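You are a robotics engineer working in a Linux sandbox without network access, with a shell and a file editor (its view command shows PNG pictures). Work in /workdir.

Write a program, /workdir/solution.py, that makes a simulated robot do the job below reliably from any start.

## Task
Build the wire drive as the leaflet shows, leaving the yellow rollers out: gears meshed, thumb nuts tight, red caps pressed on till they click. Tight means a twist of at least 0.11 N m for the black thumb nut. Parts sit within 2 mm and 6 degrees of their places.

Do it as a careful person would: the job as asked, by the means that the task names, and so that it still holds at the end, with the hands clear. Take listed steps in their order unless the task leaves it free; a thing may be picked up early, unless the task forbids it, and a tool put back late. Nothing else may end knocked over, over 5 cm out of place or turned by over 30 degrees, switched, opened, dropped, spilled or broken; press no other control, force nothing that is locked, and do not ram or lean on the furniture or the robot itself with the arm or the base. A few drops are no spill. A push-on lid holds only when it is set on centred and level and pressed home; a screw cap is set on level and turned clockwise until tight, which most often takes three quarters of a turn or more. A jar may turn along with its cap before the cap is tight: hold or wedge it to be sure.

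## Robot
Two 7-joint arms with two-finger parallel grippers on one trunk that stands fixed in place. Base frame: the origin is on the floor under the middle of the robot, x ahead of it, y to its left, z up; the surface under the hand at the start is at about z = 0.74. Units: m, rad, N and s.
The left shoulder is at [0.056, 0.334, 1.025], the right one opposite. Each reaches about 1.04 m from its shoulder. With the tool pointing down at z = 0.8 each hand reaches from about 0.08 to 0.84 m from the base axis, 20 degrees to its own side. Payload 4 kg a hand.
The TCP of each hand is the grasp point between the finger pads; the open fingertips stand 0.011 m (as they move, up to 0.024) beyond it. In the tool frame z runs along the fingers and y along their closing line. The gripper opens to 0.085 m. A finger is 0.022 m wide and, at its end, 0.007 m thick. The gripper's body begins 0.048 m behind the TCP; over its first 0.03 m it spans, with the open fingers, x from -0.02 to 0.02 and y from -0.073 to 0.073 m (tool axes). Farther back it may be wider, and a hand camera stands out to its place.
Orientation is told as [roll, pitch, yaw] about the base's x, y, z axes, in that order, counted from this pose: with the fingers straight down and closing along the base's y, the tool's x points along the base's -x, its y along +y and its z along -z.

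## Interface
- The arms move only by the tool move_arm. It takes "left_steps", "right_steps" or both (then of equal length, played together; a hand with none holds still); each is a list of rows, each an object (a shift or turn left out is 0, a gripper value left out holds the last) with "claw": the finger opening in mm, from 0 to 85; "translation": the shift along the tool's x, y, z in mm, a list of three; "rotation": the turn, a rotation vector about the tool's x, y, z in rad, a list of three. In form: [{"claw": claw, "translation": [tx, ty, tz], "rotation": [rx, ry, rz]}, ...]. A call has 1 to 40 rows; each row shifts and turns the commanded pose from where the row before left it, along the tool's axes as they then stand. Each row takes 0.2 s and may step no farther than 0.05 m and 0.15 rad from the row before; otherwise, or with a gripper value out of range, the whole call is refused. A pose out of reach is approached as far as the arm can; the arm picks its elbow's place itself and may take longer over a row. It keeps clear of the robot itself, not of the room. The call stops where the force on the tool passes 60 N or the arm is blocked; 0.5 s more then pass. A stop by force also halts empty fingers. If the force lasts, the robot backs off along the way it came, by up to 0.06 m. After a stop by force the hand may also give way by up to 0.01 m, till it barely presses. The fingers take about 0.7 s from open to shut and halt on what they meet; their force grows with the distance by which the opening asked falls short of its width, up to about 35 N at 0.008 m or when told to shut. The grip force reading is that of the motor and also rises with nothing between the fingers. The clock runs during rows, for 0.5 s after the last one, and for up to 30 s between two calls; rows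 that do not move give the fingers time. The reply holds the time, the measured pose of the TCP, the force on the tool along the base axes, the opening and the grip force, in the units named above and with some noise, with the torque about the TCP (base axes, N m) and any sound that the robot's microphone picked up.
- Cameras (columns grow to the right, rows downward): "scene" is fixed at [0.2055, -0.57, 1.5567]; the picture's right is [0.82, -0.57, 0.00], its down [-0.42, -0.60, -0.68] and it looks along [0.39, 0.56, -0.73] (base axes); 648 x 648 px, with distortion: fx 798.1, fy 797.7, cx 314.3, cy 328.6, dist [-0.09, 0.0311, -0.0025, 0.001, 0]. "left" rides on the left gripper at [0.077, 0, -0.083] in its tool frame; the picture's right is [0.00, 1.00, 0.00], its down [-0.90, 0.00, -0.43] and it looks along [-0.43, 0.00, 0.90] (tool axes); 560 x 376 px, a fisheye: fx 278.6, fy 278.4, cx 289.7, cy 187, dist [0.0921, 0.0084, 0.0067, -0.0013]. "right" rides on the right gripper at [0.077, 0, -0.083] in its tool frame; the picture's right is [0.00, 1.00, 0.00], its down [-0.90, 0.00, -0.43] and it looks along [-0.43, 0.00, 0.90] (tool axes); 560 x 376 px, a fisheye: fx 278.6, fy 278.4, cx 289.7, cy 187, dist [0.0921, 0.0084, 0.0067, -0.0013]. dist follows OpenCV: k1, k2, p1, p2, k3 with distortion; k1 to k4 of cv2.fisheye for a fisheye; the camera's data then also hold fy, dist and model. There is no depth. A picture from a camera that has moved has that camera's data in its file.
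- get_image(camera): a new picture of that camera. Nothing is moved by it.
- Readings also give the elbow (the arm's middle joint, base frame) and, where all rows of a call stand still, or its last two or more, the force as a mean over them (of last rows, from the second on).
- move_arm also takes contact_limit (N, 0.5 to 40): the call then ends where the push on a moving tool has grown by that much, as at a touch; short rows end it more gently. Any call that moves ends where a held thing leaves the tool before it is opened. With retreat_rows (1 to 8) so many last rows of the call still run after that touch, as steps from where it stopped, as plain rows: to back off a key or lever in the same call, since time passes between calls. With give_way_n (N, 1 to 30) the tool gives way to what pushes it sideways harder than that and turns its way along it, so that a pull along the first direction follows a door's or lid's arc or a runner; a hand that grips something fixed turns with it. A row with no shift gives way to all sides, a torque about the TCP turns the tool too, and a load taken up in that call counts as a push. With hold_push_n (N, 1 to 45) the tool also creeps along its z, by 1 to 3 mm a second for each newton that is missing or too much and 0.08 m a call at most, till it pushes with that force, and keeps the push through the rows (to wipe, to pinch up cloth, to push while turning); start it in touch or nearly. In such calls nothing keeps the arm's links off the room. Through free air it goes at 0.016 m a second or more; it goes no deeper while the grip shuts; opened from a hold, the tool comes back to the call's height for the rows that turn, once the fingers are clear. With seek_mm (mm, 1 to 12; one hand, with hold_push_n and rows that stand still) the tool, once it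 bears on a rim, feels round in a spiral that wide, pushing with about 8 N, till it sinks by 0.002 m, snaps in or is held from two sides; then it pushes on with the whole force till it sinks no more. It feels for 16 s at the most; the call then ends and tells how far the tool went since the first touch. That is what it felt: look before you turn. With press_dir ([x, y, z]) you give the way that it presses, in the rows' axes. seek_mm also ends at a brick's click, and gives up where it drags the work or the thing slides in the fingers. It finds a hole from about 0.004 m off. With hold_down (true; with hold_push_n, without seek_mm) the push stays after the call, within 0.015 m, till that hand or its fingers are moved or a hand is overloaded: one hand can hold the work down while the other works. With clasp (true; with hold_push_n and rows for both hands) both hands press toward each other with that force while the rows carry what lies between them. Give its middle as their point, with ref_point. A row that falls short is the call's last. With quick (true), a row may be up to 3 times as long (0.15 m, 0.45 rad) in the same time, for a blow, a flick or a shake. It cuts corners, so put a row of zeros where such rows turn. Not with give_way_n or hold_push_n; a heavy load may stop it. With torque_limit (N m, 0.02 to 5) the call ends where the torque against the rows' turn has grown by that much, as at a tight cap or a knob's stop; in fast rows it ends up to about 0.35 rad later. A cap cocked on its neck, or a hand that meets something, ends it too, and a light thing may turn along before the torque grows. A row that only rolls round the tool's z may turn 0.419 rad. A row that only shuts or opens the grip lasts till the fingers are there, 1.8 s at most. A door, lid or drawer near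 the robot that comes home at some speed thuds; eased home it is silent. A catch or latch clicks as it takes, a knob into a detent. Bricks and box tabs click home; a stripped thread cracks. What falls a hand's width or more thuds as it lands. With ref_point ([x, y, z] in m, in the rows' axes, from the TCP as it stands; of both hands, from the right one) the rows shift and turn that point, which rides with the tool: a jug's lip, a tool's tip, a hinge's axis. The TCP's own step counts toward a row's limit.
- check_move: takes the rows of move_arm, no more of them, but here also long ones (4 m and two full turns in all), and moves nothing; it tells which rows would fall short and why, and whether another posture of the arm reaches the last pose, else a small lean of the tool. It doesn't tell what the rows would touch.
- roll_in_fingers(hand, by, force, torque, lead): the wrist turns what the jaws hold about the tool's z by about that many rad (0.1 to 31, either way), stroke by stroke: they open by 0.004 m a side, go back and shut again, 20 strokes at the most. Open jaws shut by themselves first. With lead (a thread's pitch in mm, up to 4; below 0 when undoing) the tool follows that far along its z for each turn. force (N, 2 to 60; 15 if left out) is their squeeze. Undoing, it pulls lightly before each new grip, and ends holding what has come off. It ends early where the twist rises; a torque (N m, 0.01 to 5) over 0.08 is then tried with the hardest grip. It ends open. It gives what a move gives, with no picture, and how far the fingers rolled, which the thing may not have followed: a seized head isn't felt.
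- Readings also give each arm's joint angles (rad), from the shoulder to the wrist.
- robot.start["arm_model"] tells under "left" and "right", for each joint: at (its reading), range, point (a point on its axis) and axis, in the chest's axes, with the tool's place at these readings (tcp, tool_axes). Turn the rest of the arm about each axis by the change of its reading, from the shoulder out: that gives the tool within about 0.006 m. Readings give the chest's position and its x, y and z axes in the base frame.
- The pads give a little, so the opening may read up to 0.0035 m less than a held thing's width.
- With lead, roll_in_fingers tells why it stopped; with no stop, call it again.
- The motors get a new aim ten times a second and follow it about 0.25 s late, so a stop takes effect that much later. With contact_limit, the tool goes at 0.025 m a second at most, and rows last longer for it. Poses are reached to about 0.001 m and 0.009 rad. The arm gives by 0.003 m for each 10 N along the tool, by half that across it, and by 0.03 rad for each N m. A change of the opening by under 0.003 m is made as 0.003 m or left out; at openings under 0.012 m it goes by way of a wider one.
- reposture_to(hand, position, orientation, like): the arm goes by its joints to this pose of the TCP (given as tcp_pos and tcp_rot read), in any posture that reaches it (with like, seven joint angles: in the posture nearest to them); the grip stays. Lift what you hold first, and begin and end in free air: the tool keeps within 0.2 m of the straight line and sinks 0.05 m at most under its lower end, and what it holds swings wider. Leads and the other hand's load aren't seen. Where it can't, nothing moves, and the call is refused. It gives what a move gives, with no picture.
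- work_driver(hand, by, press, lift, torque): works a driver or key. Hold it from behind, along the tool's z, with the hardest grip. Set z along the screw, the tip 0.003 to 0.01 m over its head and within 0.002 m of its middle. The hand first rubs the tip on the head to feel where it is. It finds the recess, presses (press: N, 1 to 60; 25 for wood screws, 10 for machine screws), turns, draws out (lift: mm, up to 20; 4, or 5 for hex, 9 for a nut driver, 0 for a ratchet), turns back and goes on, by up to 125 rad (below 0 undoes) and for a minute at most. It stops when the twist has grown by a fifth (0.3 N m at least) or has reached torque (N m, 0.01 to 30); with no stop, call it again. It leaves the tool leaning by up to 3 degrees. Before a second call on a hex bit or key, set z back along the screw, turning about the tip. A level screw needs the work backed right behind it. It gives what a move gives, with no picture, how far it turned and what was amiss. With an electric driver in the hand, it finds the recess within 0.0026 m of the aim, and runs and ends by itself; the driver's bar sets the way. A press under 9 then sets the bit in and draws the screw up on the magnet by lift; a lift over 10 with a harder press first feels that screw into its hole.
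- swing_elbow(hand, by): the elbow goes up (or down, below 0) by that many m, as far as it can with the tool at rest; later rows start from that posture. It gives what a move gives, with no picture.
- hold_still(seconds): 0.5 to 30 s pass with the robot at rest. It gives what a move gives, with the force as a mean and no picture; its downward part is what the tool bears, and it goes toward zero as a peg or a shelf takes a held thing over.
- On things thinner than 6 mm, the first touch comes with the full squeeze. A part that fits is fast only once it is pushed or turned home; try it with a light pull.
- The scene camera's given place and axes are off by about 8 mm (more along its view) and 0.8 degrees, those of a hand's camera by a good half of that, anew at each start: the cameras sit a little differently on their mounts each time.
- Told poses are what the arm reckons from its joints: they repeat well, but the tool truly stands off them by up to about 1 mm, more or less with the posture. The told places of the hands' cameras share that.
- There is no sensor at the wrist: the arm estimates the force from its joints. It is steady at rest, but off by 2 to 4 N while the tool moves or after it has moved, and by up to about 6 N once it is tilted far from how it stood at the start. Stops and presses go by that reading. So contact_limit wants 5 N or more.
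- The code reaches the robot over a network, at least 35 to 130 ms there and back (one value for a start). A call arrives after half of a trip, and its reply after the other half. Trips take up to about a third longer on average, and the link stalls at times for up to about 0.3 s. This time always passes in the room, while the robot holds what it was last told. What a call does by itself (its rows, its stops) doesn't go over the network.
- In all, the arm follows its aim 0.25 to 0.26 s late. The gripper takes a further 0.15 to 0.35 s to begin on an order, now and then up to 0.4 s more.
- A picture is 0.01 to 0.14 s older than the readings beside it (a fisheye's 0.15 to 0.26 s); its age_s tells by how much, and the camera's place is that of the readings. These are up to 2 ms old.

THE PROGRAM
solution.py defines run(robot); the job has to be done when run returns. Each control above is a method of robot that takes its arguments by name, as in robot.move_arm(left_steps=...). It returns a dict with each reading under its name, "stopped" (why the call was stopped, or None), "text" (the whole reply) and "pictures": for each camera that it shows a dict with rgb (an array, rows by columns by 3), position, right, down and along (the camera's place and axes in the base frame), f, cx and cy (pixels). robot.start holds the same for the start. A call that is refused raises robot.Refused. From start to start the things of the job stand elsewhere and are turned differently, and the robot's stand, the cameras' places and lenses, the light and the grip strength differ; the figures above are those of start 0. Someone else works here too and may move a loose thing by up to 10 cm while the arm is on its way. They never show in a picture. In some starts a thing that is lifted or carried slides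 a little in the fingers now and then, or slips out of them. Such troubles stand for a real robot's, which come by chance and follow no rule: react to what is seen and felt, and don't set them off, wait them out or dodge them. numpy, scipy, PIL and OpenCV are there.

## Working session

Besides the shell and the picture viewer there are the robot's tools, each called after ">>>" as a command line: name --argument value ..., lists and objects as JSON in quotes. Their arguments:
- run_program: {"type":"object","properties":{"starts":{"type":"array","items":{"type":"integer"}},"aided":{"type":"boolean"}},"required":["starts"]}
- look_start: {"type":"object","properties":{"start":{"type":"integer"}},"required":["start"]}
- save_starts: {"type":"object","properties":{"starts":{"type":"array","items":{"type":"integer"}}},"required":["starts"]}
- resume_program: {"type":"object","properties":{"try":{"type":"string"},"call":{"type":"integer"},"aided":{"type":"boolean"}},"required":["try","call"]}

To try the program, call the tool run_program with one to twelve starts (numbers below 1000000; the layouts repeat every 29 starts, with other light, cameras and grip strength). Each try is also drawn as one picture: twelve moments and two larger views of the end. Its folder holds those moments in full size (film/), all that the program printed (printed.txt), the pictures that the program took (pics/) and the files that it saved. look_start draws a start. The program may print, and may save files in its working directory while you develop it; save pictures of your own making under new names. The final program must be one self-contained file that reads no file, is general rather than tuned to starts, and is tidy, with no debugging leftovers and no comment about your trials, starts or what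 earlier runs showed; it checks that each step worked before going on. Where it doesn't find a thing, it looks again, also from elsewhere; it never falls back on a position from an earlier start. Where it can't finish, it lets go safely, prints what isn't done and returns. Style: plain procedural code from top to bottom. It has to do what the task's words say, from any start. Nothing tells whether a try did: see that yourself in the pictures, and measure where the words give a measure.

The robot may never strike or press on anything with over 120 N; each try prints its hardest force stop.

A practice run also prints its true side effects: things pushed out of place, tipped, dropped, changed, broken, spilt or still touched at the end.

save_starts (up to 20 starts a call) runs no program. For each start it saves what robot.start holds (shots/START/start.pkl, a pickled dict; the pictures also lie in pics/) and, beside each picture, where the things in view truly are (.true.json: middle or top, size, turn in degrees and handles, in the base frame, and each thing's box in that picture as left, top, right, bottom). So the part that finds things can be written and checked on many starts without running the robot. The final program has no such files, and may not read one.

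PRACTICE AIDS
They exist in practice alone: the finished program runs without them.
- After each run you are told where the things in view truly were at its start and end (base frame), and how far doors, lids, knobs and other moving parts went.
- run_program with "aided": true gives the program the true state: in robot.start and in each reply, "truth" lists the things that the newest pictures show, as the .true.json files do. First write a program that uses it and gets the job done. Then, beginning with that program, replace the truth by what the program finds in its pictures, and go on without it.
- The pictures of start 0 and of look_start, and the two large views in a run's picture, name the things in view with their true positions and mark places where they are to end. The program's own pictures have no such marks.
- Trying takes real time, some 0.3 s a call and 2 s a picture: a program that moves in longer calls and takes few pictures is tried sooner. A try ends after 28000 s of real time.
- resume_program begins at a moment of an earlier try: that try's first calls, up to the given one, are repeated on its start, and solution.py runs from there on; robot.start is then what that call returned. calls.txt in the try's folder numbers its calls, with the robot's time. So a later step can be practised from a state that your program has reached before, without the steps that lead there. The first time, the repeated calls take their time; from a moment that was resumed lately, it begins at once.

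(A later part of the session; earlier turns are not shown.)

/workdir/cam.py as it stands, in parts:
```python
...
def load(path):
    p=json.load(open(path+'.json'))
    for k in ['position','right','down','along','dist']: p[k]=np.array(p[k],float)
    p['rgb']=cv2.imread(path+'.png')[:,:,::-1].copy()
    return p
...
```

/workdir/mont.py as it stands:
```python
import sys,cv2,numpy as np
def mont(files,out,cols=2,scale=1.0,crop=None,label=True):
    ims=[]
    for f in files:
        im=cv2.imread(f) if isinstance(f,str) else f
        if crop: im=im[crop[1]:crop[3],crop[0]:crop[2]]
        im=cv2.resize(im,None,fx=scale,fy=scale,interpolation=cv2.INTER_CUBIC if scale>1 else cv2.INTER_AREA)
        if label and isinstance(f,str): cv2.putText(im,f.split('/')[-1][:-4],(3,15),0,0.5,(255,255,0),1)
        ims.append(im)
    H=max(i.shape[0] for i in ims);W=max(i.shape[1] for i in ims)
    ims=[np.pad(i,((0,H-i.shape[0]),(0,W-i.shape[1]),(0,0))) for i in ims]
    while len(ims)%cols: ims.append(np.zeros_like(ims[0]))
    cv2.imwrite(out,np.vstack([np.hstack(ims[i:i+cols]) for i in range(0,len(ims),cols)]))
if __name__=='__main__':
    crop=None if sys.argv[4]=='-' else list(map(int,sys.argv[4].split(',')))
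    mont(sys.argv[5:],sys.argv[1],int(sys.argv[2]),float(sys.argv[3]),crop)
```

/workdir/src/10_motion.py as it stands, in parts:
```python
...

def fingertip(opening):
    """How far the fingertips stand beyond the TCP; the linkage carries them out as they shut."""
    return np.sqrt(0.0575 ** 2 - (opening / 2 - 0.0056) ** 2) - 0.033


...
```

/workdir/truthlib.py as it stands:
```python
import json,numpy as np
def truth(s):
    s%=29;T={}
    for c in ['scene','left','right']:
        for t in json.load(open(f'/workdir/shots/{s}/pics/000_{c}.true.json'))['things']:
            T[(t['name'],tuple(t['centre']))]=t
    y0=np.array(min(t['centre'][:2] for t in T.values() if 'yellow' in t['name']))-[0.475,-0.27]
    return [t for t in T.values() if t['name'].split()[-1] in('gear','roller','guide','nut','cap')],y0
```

View /workdir/v/a.png

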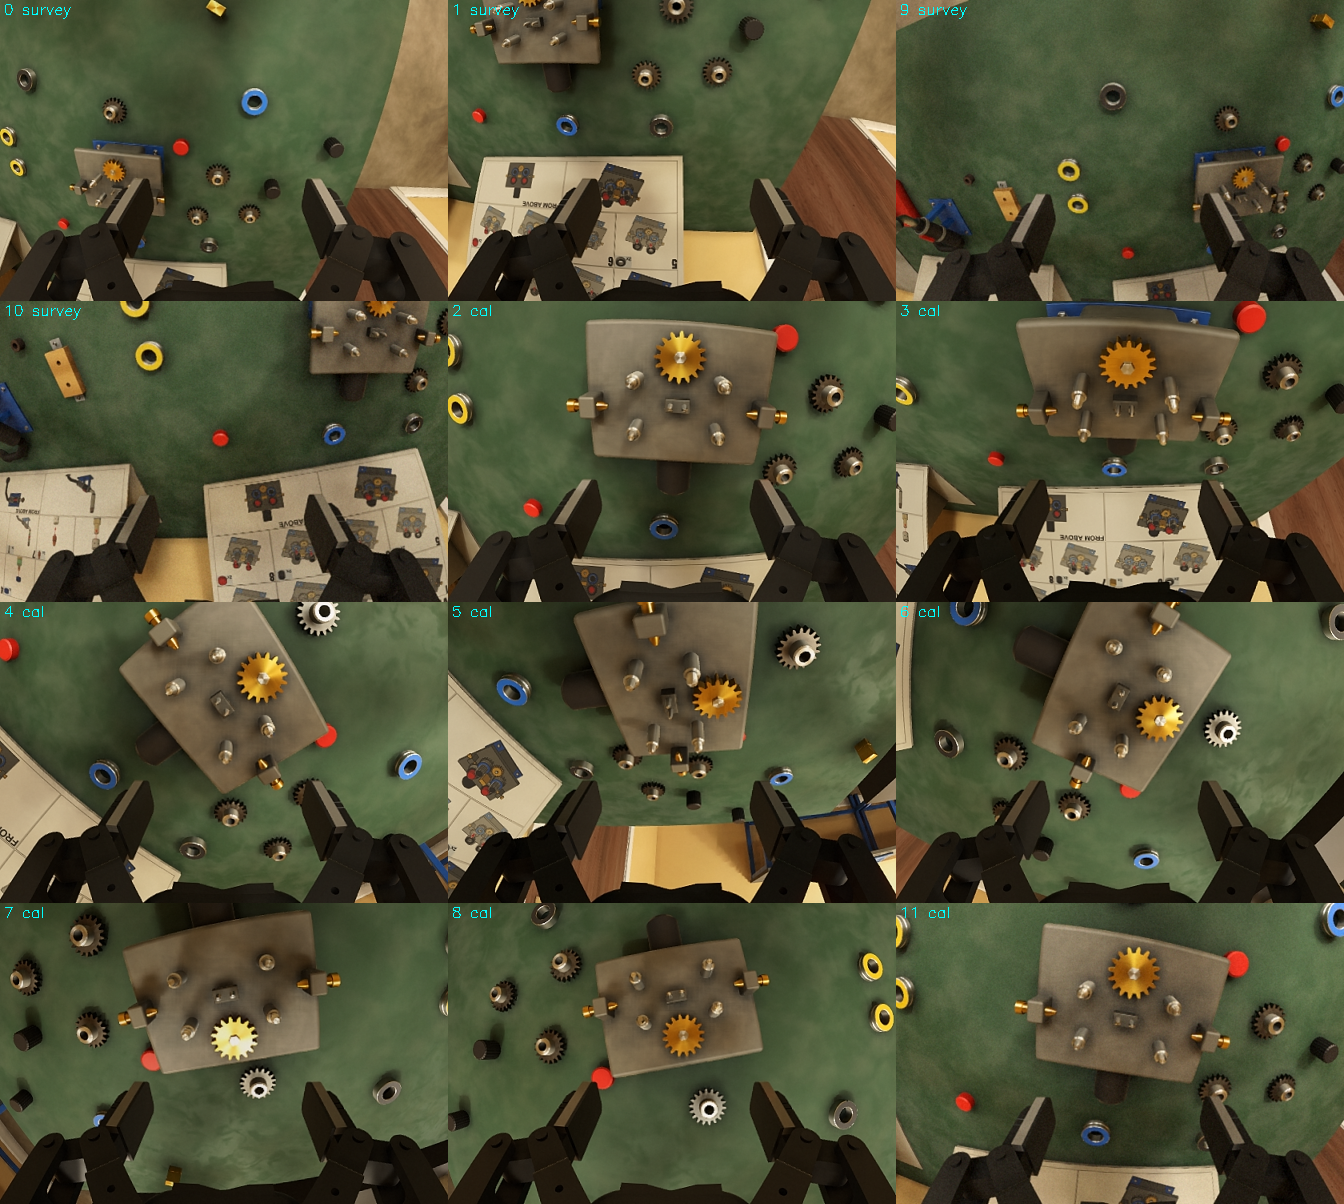

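```bash
cd /workdir && grep -h -E "MOVED|DROP|BLOCK|reach" runs/01[01]_start*/printed.txt | cut -c1-200; cat > data.py <<'E'
import pickle,glob,numpy as np,functools
@functools.lru_cache(None)
def log(s):
    return pickle.load(open(glob.glob(f'/workdir/runs/01[01]_start{s}/log.pkl')[0],'rb'))
STARTS=[1,2,3,5,7,9,12,14,17,20,22,28]
E
python3 - <<'E'
from data import *
from mont import mont
import cv2
ims=[]
for s in STARTS:
    L=log(s);im=L[2][2]['rgb'][:,:,::-1].copy();cv2.putText(im,str(s),(3,14),0,.5,(255,255,0));ims.append(im)
mont(ims,'v/a.png',3,0.8)
L=log(1);print(L[2][2].keys());print(L[2][4]['truth'][0]);print(len(L))
E
```

```text
MOVED drive gear l 81.7 [0.6504, 0.2087, 0.8044] [-0.002, 0.0, -2.171] w 0.0344 0.1 [0.497, 0.983, 0.632, 1.216, -0.578, 1.119, -0.805] 
MOVED drive gear r 153.1 [0.4461, -0.005, 0.8049] [0.005, 0.0, -0.044] w 0.034 0.0 [0.41, 0.796, -0.471, 1.611, 0.447, 0.84, 2.037] 
DROP l 62.0 [0.4237, 0.3189, 0.8468] [0.003, -0.002, 0.269] w 0.0088 0.0 [-0.134, 0.443, -0.22, 2.061, 0.161, 0.653, 2.681] {'stopped in row 4 (left hand)': 'the held thing left the tool; the commande
DROPPED drive gear [0.424, 0.319, 0.75] 0.2697894139976928 [([0.421, 0.35, 0.75], 0), ([0.57, -0.117, 0.75], 0), ([0.475, 0.21, 0.75], 0), ([0.423, 0.106, 0.75], 0)]
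MOVED grooved blue roller r 147.0 [0.6492, -0.1124, 0.8049] [0.0, -0.003, 2.237] w 0.0515 0.1 [0.525, 0.998, 0.401, 1.082, -0.375, 1.131, -1.035] 
MOVED drive gear l 97.7 [0.5595, 0.0275, 0.8092] [0.007, -0.002, -1.969] w 0.0354 1.4 [0.735, 0.888, 0.372, 1.309, -0.342, 1.0, -1.478] 
DROP l 80.7 [0.7378, 0.3484, 0.8516] [0.002, 0.001, 0.326] w 0.0081 0.0 [-0.122, 1.101, -0.325, 0.686, 0.293, 1.388, 2.73] {'stopped in row 5 (left hand)': 'the held thing left the tool; the commanded
DROPPED drive gear [0.738, 0.349, 0.75] 0.3280162664243184 [([0.513, -0.13, 0.75], 0), ([0.696, 0.243, 0.75], 0), ([0.749, -0.078, 0.75], 0), ([0.73, 0.344, 0.75], 0)]
MOVED drive gear l 109.3 [0.682, 0.1052, 0.8048] [0.002, 0.002, -0.043] w 0.0339 0.0 [0.304, 1.073, -0.115, 0.869, 0.11, 1.206, 2.787] 
DROP l 105.9 [0.4693, 0.0157, 0.8407] [0.0, -0.002, -0.237] w 0.0264 0.0 [0.339, 0.773, -0.538, 1.534, 0.452, 0.96, 2.365] {'stopped in row 5 (left hand)': 'the held thing left the tool; the commanded
DROPPED plain black roller [0.469, 0.015, 0.746] -0.2426476650177376 [([0.487, -0.168, 0.746], 0), ([0.469, 0.012, 0.746], 0)]
dict_keys(['position', 'right', 'down', 'along', 'f', 'cx', 'cy', 'fy', 'dist', 'model', 'age_s', 'rgb'])
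{'name': 'drive gear', 'centre': [0.651, 0.209, 0.75], 'size': [0.039, 0.039, 0.02], 'yaw': 5.0, 'tilt': 0, 'foot_top_z': [0.74, 0.76]}
65
```

View /workdir/v/a.png

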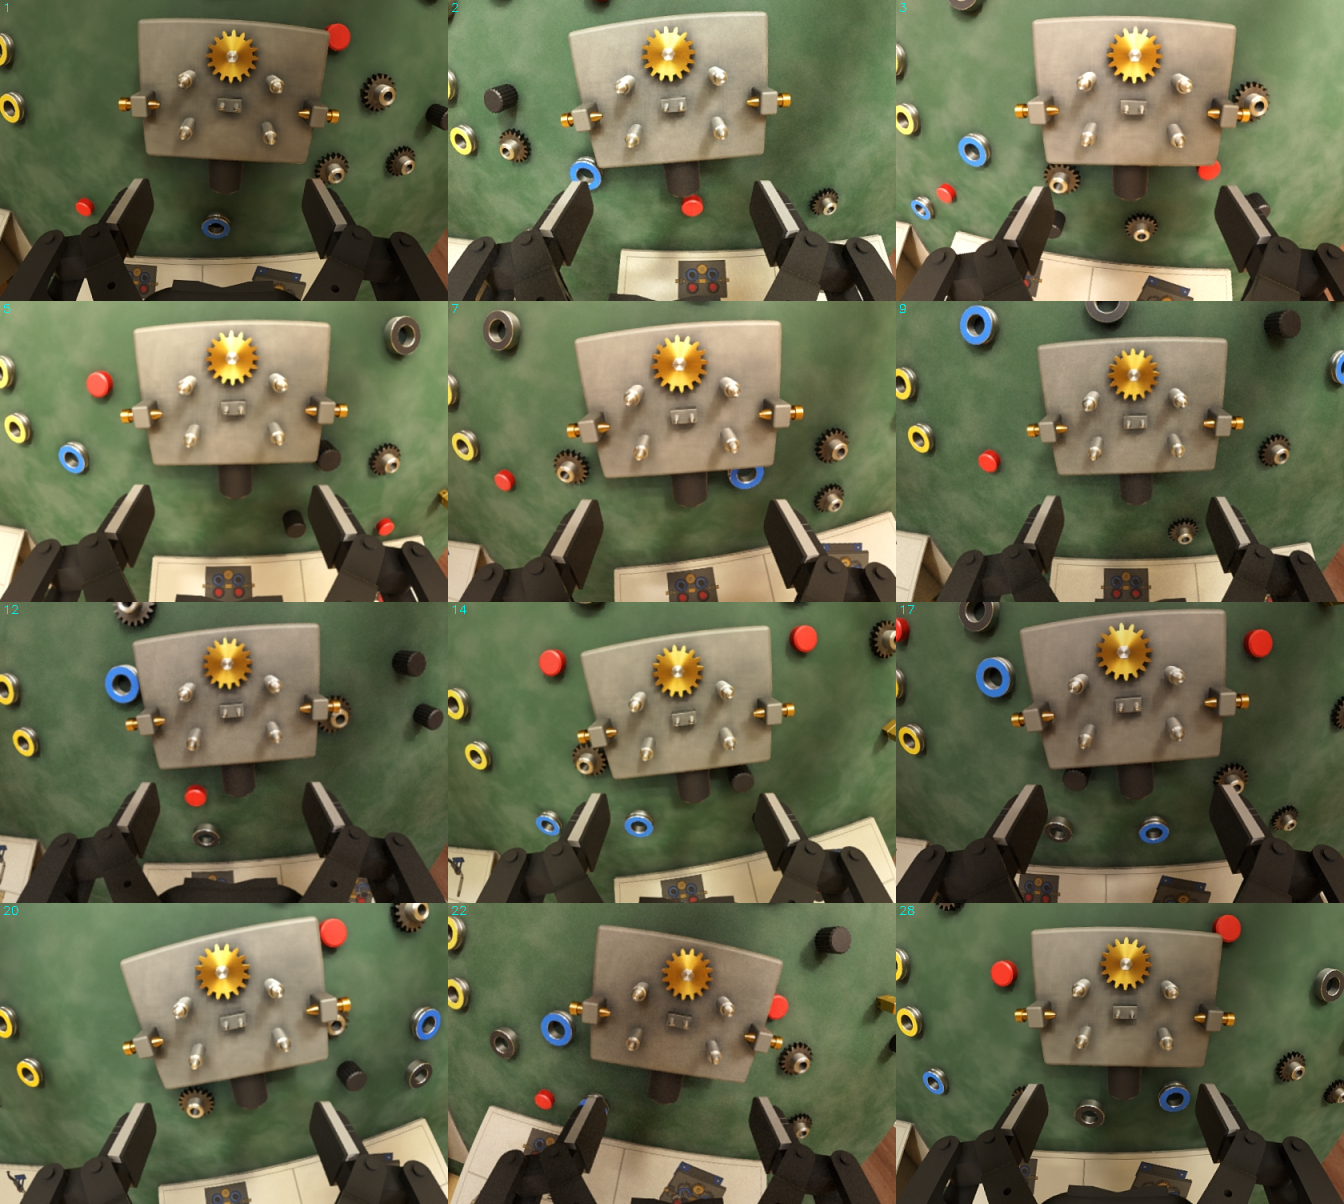

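```bash
cd /workdir && python3 - <<'E'
from data import *
from mont import mont
import cv2
ims=[]
for s,i in [(12,0),(22,9),(3,4),(17,13)]:
    rgb=log(s)[i][2]['rgb'];f=cv2.GaussianBlur(rgb.astype(np.float32),(0,0),0.7)+6
    a=np.log(f[...,1]/f[...,0]);b=np.log(f[...,1]/f[...,2])
    g=(a>.1)&(b>.1);print(s,np.percentile(a[g],[5,50,95]),np.percentile(b[g],[5,50,95]),np.percentile(f[g][:,1],[5,50,95]))
    ims+=[rgb[:,:,::-1],cv2.cvtColor(np.clip(100+a*400,0,255).astype(np.uint8),cv2.COLOR_GRAY2BGR),cv2.cvtColor(np.clip(100+b*200,0,255).astype(np.uint8),cv2.COLOR_GRAY2BGR)]
mont(ims,'v/a.png',3,0.9)
# when were things moved
for s in STARTS:
    L=log(s);seen={}
    first=[(t['name'],tuple(t['centre'])) for l in L[:18] for t in l[4]['truth']]
    for i,l in enumerate(L):
        if l[3] in('look','above'):
            t=l[4]['thing']
            there=any(u['name']==t['name'] and np.linalg.norm(np.array(u['centre'])-t['centre'])<.003 for u in l[4]['truth'])
            if not there: print(s,i,l[3],t['name'],l[1]['clock'],'n-th look',sum(m[3]=='look' for m in L[:i+1]))
E
```

```text
12 [0.10962486 0.15660342 0.21626854] [0.29857092 0.34874023 0.42105656] [ 72.82470322 108.09040451 128.78359985]
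22 [0.10413193 0.13496339 0.18478639] [0.32563086 0.36988007 0.4409791 ] [ 78.22980309 114.92590714 132.62840271]
3 [0.10362305 0.12983148 0.18164884] [0.27154606 0.33272073 0.43415981] [ 97.08517609 159.38208008 194.13624573]
17 [0.10832272 0.15128952 0.20454691] [0.29203321 0.34046915 0.43897118] [ 58.12739372  90.15692139 121.53885269]
1 19 above drive gear 81.7 n-th look 1
2 44 above grooved blue roller 147.0 n-th look 6
3 29 above drive gear 109.3 n-th look 3
12 44 above drive gear 153.1 n-th look 6
```

View /workdir/v/a.png

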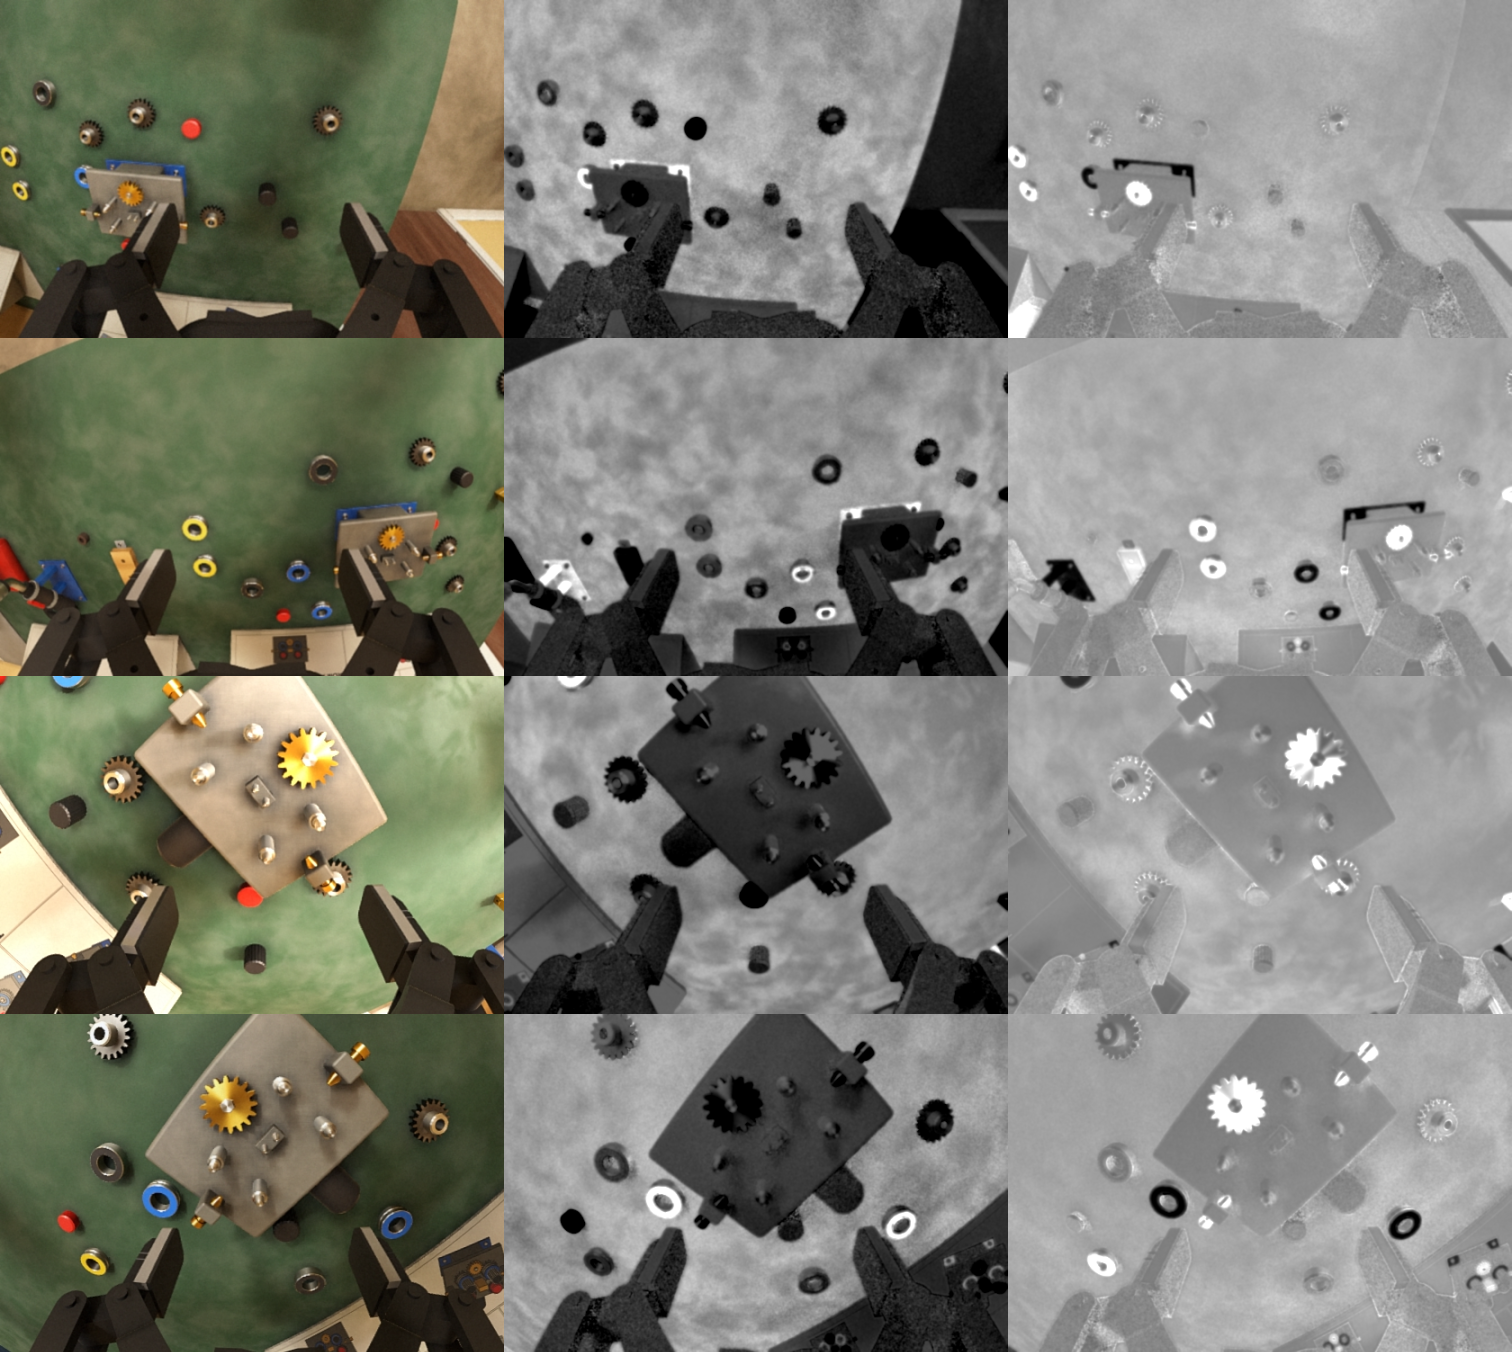

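```bash
cd /workdir && cat > src/05_shapes.py <<'E'
# ---------------------------------------------------------------- shapes
# A shape is a list of convex pieces, each given by its corner points, from the bottom up.

def turn_z(angle):
    c, s = np.cos(angle), np.sin(angle)
    return np.array([[c, -s, 0.0], [s, c, 0.0], [0.0, 0.0, 1.0]])


def turn_y(angle):
    c, s = np.cos(angle), np.sin(angle)
    return np.array([[c, 0.0, s], [0.0, 1.0, 0.0], [-s, 0.0, c]])


def turn_by(vector):
    return cv2.Rodrigues(np.array(vector, float))[0]


def wrap(angle, period=2 * np.pi):
    return (angle + period / 2) % period - period / 2


def unit(vectors):
    return vectors / (np.linalg.norm(vectors, axis=-1, keepdims=True) + 1e-12)


def drum(*rims, at=(0.0, 0.0)):
    """A round piece from its rims, each a radius and a height in mm."""
    angles = np.linspace(0, 2 * np.pi, 48, endpoint=False)
    return MM * np.array([[at[0] + radius * np.cos(a), at[1] + radius * np.sin(a), z]
                          for radius, z in rims for a in angles])


def block(xs, ys, zs):
    """A box from its limits in mm."""
    return MM * np.array([[x, y, z] for x in xs for y in ys for z in zs], float)


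def rounded(xs, ys, zs, radius):
    """A box with rounded edges."""
    inner = block(*[(low + radius, high - radius) for low, high in (xs, ys, zs)])
    ball = drum(*[(radius * np.cos(a), radius * np.sin(a)) for a in np.linspace(-1.5, 1.5, 13)])[::4]
    return (inner[:, None] + ball).reshape(-1, 3)


def fingertip(opening):
    """How far the fingertips stand beyond the TCP; the linkage carries them out as they shut."""
    return np.sqrt(0.0575 ** 2 - (opening / 2 - 0.0056) ** 2) - 0.033


def fingers(opening):
    """Pads, knuckles and links, in the tool's frame."""
    y, z = opening / 2 / MM, fingertip(opening) / MM
    sections = [(11, [(y, z), (y + 7.5, z), (y + 8, z - 38), (y, z - 38)]),
                (13.5, [(y + 6, z - 17), (y + 12, z - 20), (y + 31, z - 47), (y + 31, z - 56), (y + 2, z - 50)]),
                (20, [(y + 1, z - 39), (y + 14, z - 39), (y + 31, z - 54), (64, -90), (6, -80)])]
    return [MM * np.array([[x, side * across, along] for x in (-half, half) for across, along in corners])
            for half, corners in sections for side in (-1, 1)]


PALM = np.vstack([block((-20, 20), (-42, 42), (-60,)), block((-38, 38), (-42, 42), (-82, -125))])
PLATE = rounded((-59.6, 49.8), (-69.8, 69.8), (-9.5, 0), 3.8)
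PINION = MM * np.array([-34.0, 0.0, 8.1])
E
cat > src/20_vision.py <<'E'
# ---------------------------------------------------------------- cameras

def make_view(picture, tcp, opening, mount):
    """A picture with what is known of it. Its map 'solid' is 0 on the green mat and 1 on all else."""
    rgb = picture["rgb"].astype(np.float32)
    level = np.log(cv2.GaussianBlur(rgb, (0, 0), 0.7) + 6)
    green, yellow = level[..., 1] - level[..., 0], level[..., 1] - level[..., 2]
    on_mat = green > np.percentile(green, 60)
    red, yellow = np.median(green[on_mat]) - green, yellow - np.median(yellow[on_mat])
    solid = np.clip(np.maximum((red - 0.06) / 0.12, (-yellow - 0.15) / 0.2), 0, 1)
    told = np.array([picture["right"], picture["down"], picture["along"]], float).T
    view = SimpleNamespace(rgb=rgb, red=red, yellow=yellow, solid=solid, tcp=np.array(tcp, float), opening=opening,
                           told=Rotation.from_matrix(told).as_matrix(), dist=picture["dist"],
                           focal=np.array([picture["f"], picture["fy"]]), centre=np.array([picture["cx"], picture["cy"]]))
    view.eye, view.axes = camera(view, mount)
    return view


def camera(view, mount):
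    """The camera's place and axes. The mount is its offset from the TCP and its turn, in the told axes."""
    return view.tcp + view.told @ mount[:3], view.told @ turn_by(mount[3:])


def bend(view, angle):
    return np.polyval([*view.dist[::-1], 1.0], angle * angle)


def pixels(view, rays):
    across = np.linalg.norm(rays[..., :2], axis=-1, keepdims=True) + 1e-12
    angle = np.arctan2(across, rays[..., 2:])
    return view.centre + view.focal * rays[..., :2] / across * angle * bend(view, np.minimum(angle, 1.5))


def project(view, points):
    return pixels(view, (points - view.eye) @ view.axes)


def on_level(view, pixel, z):
    """The point at this height that is seen at the pixel."""
    flat = (pixel - view.centre) / view.focal
    angle = radius = np.linalg.norm(flat) + 1e-12
    for _ in range(12):
        angle = radius / bend(view, angle)
    ray = view.axes @ [*(flat / radius * np.sin(angle)), np.cos(angle)]
    return view.eye + ray * (z - view.eye[2]) / min(ray[2], -1e-3)


def sample(image, at, outside=0.0):
    at = np.atleast_3d(at.T).T.astype(np.float32)
    return cv2.remap(image, at[..., 0], at[..., 1], cv2.INTER_LINEAR, borderValue=outside)


def contour(piece, eye, step):
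    """Points along the outline of a convex piece as it is seen from the eye, and the way along it."""
    along = unit(piece.mean(0) - eye)
    across = unit(np.cross(along, [0.6, 0.8, 0.0]))
    seen = (piece - eye) @ np.array([across, np.cross(along, across), along]).T
    corners = piece[cv2.convexHull((seen[:, :2] / seen[:, 2:]).astype(np.float32), returnPoints=False).ravel()]
    corners = np.vstack([corners, corners[:1]])
    run = np.r_[0, np.cumsum(np.linalg.norm(np.diff(corners, axis=0), axis=1))]
    points = np.stack([np.interp(np.arange(0, run[-1], step), run, column) for column in corners.T], 1)
    return points, unit(np.roll(points, -1, 0) - np.roll(points, 1, 0))


def cover(view, pieces, margin=0):
    """The pixels that these pieces hide."""
    mask = np.zeros(view.solid.shape, np.uint8)
    for piece in pieces:
        cv2.fillPoly(mask, [np.round(project(view, contour(piece, view.eye, 0.003)[0])).astype(np.int32)], 1)
    return cv2.dilate(mask, cv2.getStructuringElement(cv2.MORPH_ELLIPSE, (2 * margin + 1,) * 2))


def placed(pieces, position, axes):
    return [piece @ axes.T + position for piece in pieces]


def own_hand(view):
    return placed(fingers(view.opening) + [PALM], view.tcp, view.told @ CAMERA_AXES.T)


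# ---------------------------------------------------------------- fitting models to edges

def find_edges(view, hidden, rays, ways, reach):
    """For each model point, the strongest edge within reach across it: pixel, normal and whether it counts."""
    at = pixels(view, rays)
    normal = unit(pixels(view, rays + 1e-4 * ways) - at)[:, ::-1] * [1, -1]
    offsets = np.arange(-reach - 1.5, reach + 1.51, 0.25)
    line = at[:, None] + normal[:, None] * offsets[:, None]
    if reach > 3:
        profile = 100 * cv2.blur(sample(view.solid, line), (7, 1))
        strength = np.maximum(profile[:, :-4] - profile[:, 4:], 0)
    else:
        profile = sample(view.rgb, line)
        strength = np.linalg.norm(profile[:, 4:] - profile[:, :-4], axis=2)
    offsets = offsets[2:-2]
    peak = np.argmax((strength * np.exp(-0.5 * (offsets / (reach + 0.5)) ** 2))[:, 4:-4], 1)[:, None] + np.arange(9)
    strength = np.take_along_axis(strength, peak, 1)
    weight = np.maximum(strength - 0.5 * strength.max(1, keepdims=True), 0) + 1e-9
    offset = (weight * offsets[peak]).sum(1) / weight.sum(1)
    in_sight = sample(hidden, line[:, [0, -1]], 1).max(1) == 0
    sharp = (strength[:, 4] > 8) & (strength[:, 4] >= strength[:, [3, 5]].max(1))
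    return at + normal * offset[:, None], normal, in_sight, in_sight & sharp


def fit_edges(views, hidden, edges_of, camera_of, guess, spread, reaches):
    """Varies the guess till a model's edges lie on those in the views.

    camera_of(values, k) gives the k-th camera in the model's frame, edges_of(eye) the edges seen from there.
    Returns the values, and for each view how many edge points are in sight and what share of them fit."""
    spread = np.array(spread, float)
    change = np.zeros(len(spread))
    for reach in reaches:
        matches = []
        for k, view in enumerate(views):
            eye, axes = camera_of(guess + change * spread, k)
            points, ways = edges_of(eye)
            matches.append((points, *find_edges(view, hidden[k], (points - eye) @ axes, ways @ axes, reach)))

        def misfits(trial):
            for k, (points, target, normal, _, _) in enumerate(matches):
                eye, axes = camera_of(guess + trial * spread, k)
                yield ((pixels(views[k], (points - eye) @ axes) - target) * normal).sum(1)

        misfit = np.concatenate(list(misfits(change)))
        slopes = np.stack([np.concatenate(list(misfits(change + 0.01 * step))) - misfit
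                           for step in np.eye(len(change))], 1) / 0.01
        counts = np.concatenate([match[4] for match in matches])
        step = np.zeros(len(change))
        for scale in (reach, reach / 2, reach / 4, reach / 4, reach / 4):
            weighted = slopes.T * (counts / (1 + ((misfit + slopes @ step) / scale) ** 2) / max(1.0, reach / 3) ** 2)
            step = -np.linalg.solve(weighted @ slopes + np.eye(len(change)), weighted @ misfit + change)
        change = change + step
    support = [(match[3].sum(), (match[4] & (abs(misfit) < 0.8)).sum() / max(match[3].sum(), 1))
               for match, misfit in zip(matches, misfits(change))]
    return guess + change * spread, np.array(support)


def tooth_phase(view, image, hidden, centre, radius, count):
    """The direction of a tooth, from the ripple of the image round a wheel, and how strong that ripple is."""
    angles = np.linspace(0, 2 * np.pi, 360, endpoint=False)
    at = project(view, centre + radius * np.stack([np.cos(angles), np.sin(angles), 0 * angles], 1))
    values, in_sight = sample(image, at)[0], sample(hidden, at, 1)[0] == 0
    ripple = (values - uniform_filter1d(values, 360 // count, mode="wrap")) * np.exp(1j * count * angles)
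    ripple = (ripple * in_sight).sum() / max(in_sight.sum(), 60)
    return np.angle(ripple) / count, 2 * abs(ripple)


# ---------------------------------------------------------------- the plate

def spot_plate(view):
    """The likeliest place of a slab with a brass wheel on it: score and [x, y, z, yaw]."""
    cell, half = 0.003, 30
    z = TABLE_GUESS + PLATE_HEIGHT
    grid = np.stack(np.broadcast_arrays(np.arange(0.1, 1.0, cell)[:, None], np.arange(-0.6, 0.6, cell), z), -1)
    at = project(view, grid)
    known = 1 - sample(cover(view, own_hand(view), 15), at, 1).astype(np.float32)
    brass = np.clip(sample(view.yellow, at) / 0.3, 0, 1) * sample(view.solid, at) * known
    grey = (2 * sample(view.solid, at) - 1) * known - brass
    near = cell * np.stack([*np.mgrid[-half:half + 1, -half:half + 1], np.zeros((2 * half + 1,) * 2)], -1)
    best = (0.0, None)
    for yaw in np.radians(np.arange(-180, 180, 6)):
        local = near @ turn_z(yaw)
        beyond = np.maximum(local - PLATE.max(0), PLATE.min(0) - local)[..., :2].max(-1)
        wheel = np.linalg.norm((local - PINION)[..., :2], axis=-1) < 0.015
        slab, round_it = (beyond < 0) & ~wheel, (beyond > 0) & (beyond < 0.012)
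        score = (np.maximum(cv2.matchTemplate(grey, np.float32(slab / slab.sum() - round_it / round_it.sum()), cv2.TM_CCORR), 0)
                 * cv2.matchTemplate(brass, np.float32(wheel / wheel.sum()), cv2.TM_CCORR))
        i, j = np.unravel_index(score.argmax(), score.shape)
        if score[i, j] > best[0]:
            best = (score[i, j], np.array([*grid[i + half, j + half], yaw]))
    return best


def plate_edges(eye):
    return contour(PLATE, eye, 0.003)


def calibrate(views, plate, mount, reaches):
    """Finds the plate and the camera's true mount together, from views of the plate from all round."""
    def camera_of(values, k):
        eye, axes = camera(views[k], values[4:10])
        play = values[10 + 6 * k:16 + 6 * k]
        frame = turn_z(values[3])
        return (eye + play[:3] - values[:3]) @ frame, frame.T @ axes @ turn_by(play[3:])

    hidden = [cover(view, own_hand(view), 14) for view in views]
    spread = [0.02, 0.02, 0.01, 0.1] + [0.008] * 3 + [0.012] * 3 + ([0.0003] * 3 + [0.001] * 3) * len(views)
    values, support = fit_edges(views, hidden, plate_edges, camera_of, np.r_[plate, mount, np.zeros(6 * len(views))],
                                spread, reaches)
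    for view in views:
        view.eye, view.axes = camera(view, values[4:10])
    return values[:4], values[4:10], support, values[10:].reshape(-1, 6)
E
python3 - <<'E'
import re
s=open('/workdir/src/10_motion.py').read()
for name in ['turn_z','turn_y','wrap','fingertip']:
    s=re.sub(r'def %s\(.*?\n\n\n'%name,'',s,flags=re.S,count=1)
open('/workdir/src/10_motion.py','w').write(s)
import json
for c in['left','right']:
  for k in [0,5,11]:
    p=json.load(open(f'/workdir/shots/{k}/pics/000_{c}.json'));print(p['down'],p['along'],p['f'],p['dist'])
E
cat > src/00_head.py <<'E'
from types import SimpleNamespace

import cv2
import numpy as np
from scipy.ndimage import uniform_filter1d
from scipy.spatial.transform import Rotation

MM = 0.001
HANDS = ("left", "right")
SIDE = {"left": 1.0, "right": -1.0}
DOWN = np.diag([-1.0, 1.0, -1.0])
UP = np.array([0.0, 0.0, 1.0])
CAMERA_IN_TOOL = np.array([0.077, 0.0, -0.083])
CAMERA_AXES = np.array([[0.0, -0.9026, -0.4305], [1.0, 0.0, 0.0], [0.0, -0.4305, 0.9026]])
WRIST_TO_TCP = 0.3095
REACH = 0.715
TABLE_GUESS = 0.74
PLATE_HEIGHT = 0.046


class Trouble(Exception):
    """A step that could not be done."""
E
cat > lib.py <<'E'
import glob,time,pickle,sys
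for f in sorted(glob.glob('/workdir/src/[0-9]*.py')): exec(compile(open(f).read(),f,'exec'))
from data import *
from mont import mont
from truthlib import truth
np.set_printoptions(precision=2,suppress=True,linewidth=170)
MOUNT0=np.r_[CAMERA_IN_TOOL@CAMERA_AXES,0,0,0]
def V(l,mount=MOUNT0): return make_view(l[2],l[1][l[0]+'_tcp_pos'],l[1][l[0]+'_grip_width'],mount)
def draw(v,pieces,sc=1,im=None,col=(0,255,255)):
    if im is None: im=cv2.resize(v.rgb[:,:,::-1].astype(np.uint8),None,fx=sc,fy=sc,interpolation=cv2.INTER_CUBIC)
    for p in pieces: cv2.polylines(im,[np.round(((project(v,contour(p,v.eye,.001)[0])+.5)*sc-.5)*16).astype(np.int32)],True,col,1,cv2.LINE_AA,4)
    return im
E
python3 - <<'E'
from lib import *
ax=[]
for s in STARTS:
    for l in log(s):
        R=Rotation.from_euler('xyz',l[1][l[0]+'_tcp_rot']).as_matrix()@DOWN;p=l[2]
        ax.append(np.r_[(R.T@np.array([p['right'],p['down'],p['along']]).T).ravel(),R.T@(np.array(p['position'])-l[1][l[0]+'_tcp_pos'])])
print(np.mean(ax,0).round(5).tolist(),np.std(ax,0)*1e3)
for s in STARTS:
  for h in HANDS:
    t=time.time();L=[l for l in log(s) if l[0]==h]
    r=[spot_plate(V(l)) for l in L[:3]];o=truth(s)[1]+[.525,-.01]
    print(s,h,[(round(float(a),2),None if b is None else ((b-[*o,.786,0])[[0,1,3]]*[1e3,1e3,57]).round().tolist()) for a,b in r],round(time.time()-t,1))
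E
```

```text
[0.903, 0.0021, 0.4296] [0.4296, -0.0001, -0.903] 278.6 [0.0921, 0.0084, 0.0067, -0.0013]
[0.9036, 0.0063, 0.4284] [0.4284, 0.0014, -0.9036] 278.6 [0.0921, 0.0084, 0.0067, -0.0013]
[0.9027, -0.001, 0.4304] [0.4304, 0.0007, -0.9027] 278.6 [0.0921, 0.0084, 0.0067, -0.0013]
[0.9032, 0.0011, 0.4293] [0.4293, 0.0013, -0.9032] 278.6 [0.0921, 0.0084, 0.0067, -0.0013]
[0.9019, -0.0013, 0.4318] [0.4318, -0.0002, -0.9019] 278.6 [0.0921, 0.0084, 0.0067, -0.0013]
[0.9023, -0.0016, 0.4311] [0.4311, 0.0009, -0.9023] 278.6 [0.0921, 0.0084, 0.0067, -0.0013]
[0.00022, -0.90255, -0.43059, 1.0, 0.0003, -0.00012, 0.00023, -0.43059, 0.90256, 0.07679, -5e-05, -0.08274] [0.95 0.55 1.15 0.04 1.02 1.18 1.24 1.15 0.55 0.77 0.81 0.36]
1 left [(0.62, [-43.0, -33.0, -101.0]), (0.32, [5.0, 36.0, -90.0]), (1.39, [-4.0, -3.0, 0.0])] 0.6
1 right [(0.59, [-31.0, 36.0, 101.0]), (0.52, [14.0, -9.0, -12.0]), (1.33, [2.0, 3.0, 0.0])] 0.6
2 left [(0.72, [-61.0, 1.0, 155.0]), (0.22, [44.0, 4.0, -96.0]), (1.14, [-4.0, -5.0, 0.0])] 0.6
2 right [(0.64, [-31.0, 34.0, 101.0]), (0.42, [11.0, -5.0, -6.0]), (1.24, [2.0, -2.0, 0.0])] 0.6
3 left [(0.65, [-32.0, -39.0, -96.0]), (0.29, [10.0, 36.0, -78.0]), (0.99, [-5.0, 3.0, 0.0])] 0.6
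3 right [(0.7, [-35.0, 42.0, 101.0]), (0.26, [244.0, 78.0, 131.0]), (1.04, [-2.0, 0.0, 0.0])] 0.5
5 left [(0.61, [-55.0, -25.0, -137.0]), (0.23, [203.0, 221.0, 143.0]), (1.15, [-4.0, 2.0, 0.0])] 0.5
5 right [(0.63, [-37.0, 29.0, 90.0]), (0.21, [17.0, -391.0, -96.0]), (1.28, [-4.0, -4.0, 0.0])] 0.5
7 left [(0.63, [-52.0, 1.0, 161.0]), (0.31, [215.0, 241.0, 90.0]), (0.89, [-1.0, 1.0, 0.0])] 0.5
7 right [(0.64, [-61.0, 25.0, 143.0]), (0.27, [14.0, -392.0, -101.0]), (1.18, [-1.0, 1.0, 0.0])] 0.5
9 left [(0.66, [-57.0, 22.0, 143.0]), (0.58, [15.0, 10.0, 6.0]), (1.37, [6.0, 7.0, 0.0])] 0.6
9 right [(0.58, [-48.0, -23.0, -113.0]), (0.28, [6.0, 1.0, -6.0]), (1.38, [-3.0, 7.0, 0.0])] 0.6
12 left [(0.68, [-46.0, -29.0, -107.0]), (0.37, [8.0, 7.0, 6.0]), (1.29, [-1.0, -2.0, 0.0])] 0.6
12 right [(0.65, [-34.0, 34.0, 96.0]), (0.35, [8.0, -5.0, -6.0]), (1.34, [-1.0, -2.0, 0.0])] 0.5
14 left [(0.63, [-32.0, -38.0, -96.0]), (0.39, [13.0, -8.0, -18.0]), (1.24, [4.0, 1.0, 0.0])] 0.5
14 right [(0.61, [-17.0, 49.0, 84.0]), (0.25, [16.0, -392.0, -96.0]), (0.93, [-2.0, 1.0, 0.0])] 0.6
17 left [(0.69, [-61.0, -29.0, -143.0]), (0.14, [23.0, 13.0, -125.0]), (1.08, [-7.0, 1.0, 0.0])] 0.5
17 right [(0.66, [-58.0, 25.0, 143.0]), (0.34, [11.0, 19.0, 24.0]), (1.34, [2.0, 1.0, 0.0])] 0.5
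20 left [(0.64, [-23.0, -42.0, -101.0]), (0.52, [10.0, -6.0, 0.0]), (1.06, [4.0, -3.0, 0.0])] 0.5
20 right [(0.64, [-29.0, 36.0, 101.0]), (0.45, [10.0, -3.0, -6.0]), (1.17, [4.0, 0.0, 0.0])] 0.5
22 left [(0.61, [-30.0, -38.0, -101.0]), (0.59, [15.0, 4.0, 6.0]), (1.4, [6.0, 1.0, 0.0])] 0.5
22 right [(0.55, [-60.0, -8.0, -167.0]), (0.52, [9.0, -8.0, -6.0]), (1.0, [0.0, -2.0, 0.0])] 0.5
28 left [(0.67, [-63.0, -22.0, -143.0]), (0.29, [9.0, 2.0, 6.0]), (1.37, [-3.0, -1.0, 0.0])] 0.5
28 right [(0.73, [-36.0, 35.0, 101.0]), (0.24, [18.0, -391.0, -96.0]), (1.32, [-3.0, -1.0, 0.0])] 0.6
```

```bash
cd /workdir && sed -i 's/^CAMERA_AXES = .*/CAMERA_AXES = np.array([[0.0, -0.90255, -0.43059], [1.0, 0.0, 0.0], [0.0, -0.43059, 0.90255]])/' src/00_head.py && cat > t_cal.py <<'E'
from lib import *
C={};PL=[]
for s in STARTS:
  for h in HANDS:
    t=time.time();vs=[V(l) for l in log(s) if l[0]==h and l[3]=='cal']
    _,plate=spot_plate(vs[0]);o=truth(s)[1]+[.525,-.01]
    m=MOUNT0
    for n in (1,3): plate,m,sup,play=calibrate(vs[:n],plate,m,(12,6,3))
    plate,m,sup,play=calibrate(vs,plate,m,(10,5,2,1.5,1.5))
    print(s,h[0],(plate-[*o,.786,0])*1e3,(m-MOUNT0)*1e3,sup[:,1],'play',play.std(0)[:3]*1e3,round(time.time()-t,1))
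    C[s,h]=(plate,m);PL.append(play)
pickle.dump(C,open('cal.pkl','wb'));print(np.mean(PL,0)*1e3)
E
python3 t_cal.py
```

```text
1 l [-0.15  0.76 -0.29 -3.43] [ 3.1   4.71 -1.9  -6.55 -4.25  3.46] [0.8  0.67 0.72 0.84 0.73 0.73 0.75] play [0.05 0.05 0.1 ] 0.5
1 r [-0.13  0.6  -0.51  2.82] [ 0.2  -3.06 -3.74  1.07  2.75  4.1 ] [0.79 0.67 0.73 0.73 0.74 0.73 0.76] play [0.09 0.1  0.06] 0.5
2 l [ 0.09  0.29 -0.36  0.68] [ 4.11  4.9   5.63 -0.83  7.43  3.41] [0.72 0.66 0.84 0.82 0.78 0.76 0.84] play [0.09 0.06 0.17] 0.5
2 r [ 0.05  0.3  -0.52 -5.17] [ 1.77  0.02 -2.7   4.76 -4.82  4.9 ] [0.65 0.61 0.64 0.67 0.63 0.62 0.7 ] play [0.07 0.1  0.12] 0.5
3 l [-0.01 -0.03  0.25 -2.84] [-4.24  3.1   8.23  0.08  3.89  6.19] [0.78 0.69 0.73 0.78 0.67 0.74 0.75] play [0.05 0.08 0.06] 0.5
3 r [-0.23 -0.18 -0.71  1.63] [ 1.89 -1.49  5.92 -5.98 -6.31  0.94] [0.75 0.62 0.69 0.68 0.73 0.63 0.64] play [0.09 0.08 0.15] 0.5
5 l [-0.51  1.69  0.08  8.71] [ 0.81  4.01  2.45  3.41 -2.39 -4.32] [0.78 0.66 0.77 0.74 0.69 0.68 0.73] play [0.05 0.2  0.14] 0.5
5 r [ 0.32 -0.4  -0.58 -3.01] [  4.07   2.29   0.67 -12.    -0.58   7.42] [0.67 0.6  0.62 0.79 0.69 0.69 0.65] play [0.09 0.04 0.16] 0.5
7 l [-0.32  0.06 -0.05 -0.75] [-2.49 -2.84  9.6   0.14  3.35 -1.11] [0.8  0.7  0.76 0.78 0.68 0.77 0.75] play [0.06 0.14 0.1 ] 0.5
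7 r [ 0.01  0.64  0.   -0.19] [-0.27  0.88  5.68 -2.08 -5.25 -1.39] [0.73 0.62 0.7  0.71 0.66 0.71 0.75] play [0.14 0.19 0.1 ] 0.5
9 l [-0.04 -0.15 -0.5  -4.32] [-4.32 -5.26 -6.4  -5.23 -3.84 -4.09] [0.7  0.69 0.72 0.78 0.67 0.68 0.72] play [0.06 0.06 0.05] 0.5
9 r [0.19 0.16 0.94 1.42] [-5.63  4.33  2.23  5.52 -2.07  2.64] [0.71 0.61 0.74 0.74 0.72 0.74 0.82] play [0.07 0.09 0.09] 0.4
12 l [-0.03  0.93 -0.22  6.7 ] [ 0.54  2.9  -7.29 -8.08  3.64 -0.15] [0.7  0.64 0.78 0.73 0.65 0.68 0.79] play [0.14 0.09 0.13] 0.5
12 r [-0.26 -0.39 -0.69 -5.82] [ 2.18  1.45 -0.83 -0.23 -3.72  0.31] [0.64 0.62 0.66 0.6  0.73 0.65 0.68] play [0.14 0.12 0.22] 0.4
14 l [-0.02  0.36 -0.6  -2.25] [-3.15 -1.78 -4.01  0.67  9.16 -1.53] [0.79 0.68 0.73 0.77 0.69 0.75 0.76] play [0.11 0.08 0.19] 0.5
14 r [0.23 1.5  0.38 8.88] [-2.98 -0.02 10.66  3.91  5.66 -8.62] [0.79 0.64 0.73 0.77 0.66 0.75 0.72] play [0.18 0.17 0.14] 0.4
17 l [-0.22  0.54 -0.2  -1.18] [ -0.33   3.65   9.78 -12.53   0.79   2.07] [0.83 0.66 0.81 0.77 0.75 0.71 0.83] play [0.06 0.1  0.14] 0.5
17 r [ 0.54 -0.44  0.56 -0.77] [-1.62 -1.31 -2.12 -7.61 -6.18  2.68] [0.74 0.68 0.73 0.77 0.78 0.74 0.78] play [0.09 0.07 0.18] 0.5
20 l [-0.24  0.01  0.4  -1.96] [-1.29 -4.25  3.93  3.41  6.21 11.33] [0.78 0.63 0.7  0.76 0.55 0.65 0.76] play [0.21 0.11 0.12] 0.5
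20 r [-0.9   0.69  0.89 -0.3 ] [-0.8  -5.3  -0.39  0.51  4.64 10.56] [0.78 0.65 0.76 0.75 0.66 0.73 0.71] play [0.13 0.03 0.18] 0.4
22 l [-0.2   0.73 -0.64 -1.  ] [ 0.61 -3.75 -6.63  0.28  5.54 -0.93] [0.71 0.66 0.71 0.75 0.68 0.8  0.74] play [0.12 0.12 0.13] 0.5
22 r [ 0.15 -0.21 -0.6   1.01] [ 3.73  0.96 -4.78  5.6  -6.65  2.97] [0.68 0.61 0.77 0.55 0.74 0.67 0.72] play [0.08 0.06 0.08] 0.4
28 l [-0.44  0.64 -0.07 -3.73] [ 3.06  4.11 -2.75 -1.98  5.7   4.86] [0.81 0.71 0.75 0.75 0.71 0.7  0.69] play [0.03 0.1  0.16] 0.5
28 r [-0.   -0.1   0.19  0.18] [-1.59  0.41  2.08 -6.12  3.99  1.29] [0.77 0.67 0.8  0.85 0.8  0.75 0.76] play [0.07 0.07 0.11] 0.5
[[-0.07  0.   -0.01  0.24  0.01 -0.01]
 [ 0.07 -0.02 -0.04  0.07 -0.09  0.06]
 [ 0.03 -0.    0.1  -0.1   0.04 -0.02]
 [ 0.03  0.01 -0.11 -0.03  0.01 -0.04]
 [ 0.03  0.05  0.1  -0.07 -0.01 -0.05]
 [-0.06  0.03 -0.06  0.01 -0.11  0.03]
 [-0.03 -0.08  0.01 -0.14  0.16  0.04]]
```

```bash
cd /workdir && cat >> lib.py <<'E'
import os
if os.path.exists('/workdir/cal.pkl'): CAL=pickle.load(open('/workdir/cal.pkl','rb'))
def W(s,i):
    l=log(s)[i];return V(l,CAL[s,l[0]][1])
E
python3 - <<'E'
from lib import *
FIT=[block((-6,6),(55,67),(0,21)),block((-6,6),(-67,-55),(0,21)),block((-5,5),(-9,9),(0,8)),drum((4.5,8),(4.5,12),at=(-34,0)),
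 drum((16,50),(16,90))@turn_y(np.pi/2).T+[0,0,-.023]]+[drum((3,20),(3,29),at=(x,y)) for x in(-18,18) for y in(-30,30)]
ims=[]
for s,i in [(3,5),(12,12)]:
    v=W(s,i);p=CAL[s,log(s)[i][0]][0]
    ims.append(draw(v,own_hand(v)+placed([PLATE]+FIT,p[:3],turn_z(p[3])),1.4))
for s,k in[(1,'guide'),(1,'roller')]:
    i=[i for i,l in enumerate(log(s)) if l[3]=='lift' and k in l[4]['thing']['name']][0];v=W(s,i);ims.append(draw(v,own_hand(v),1.4))
mont(ims,'v/a.png',2)
E
```

```text
(no output)
```

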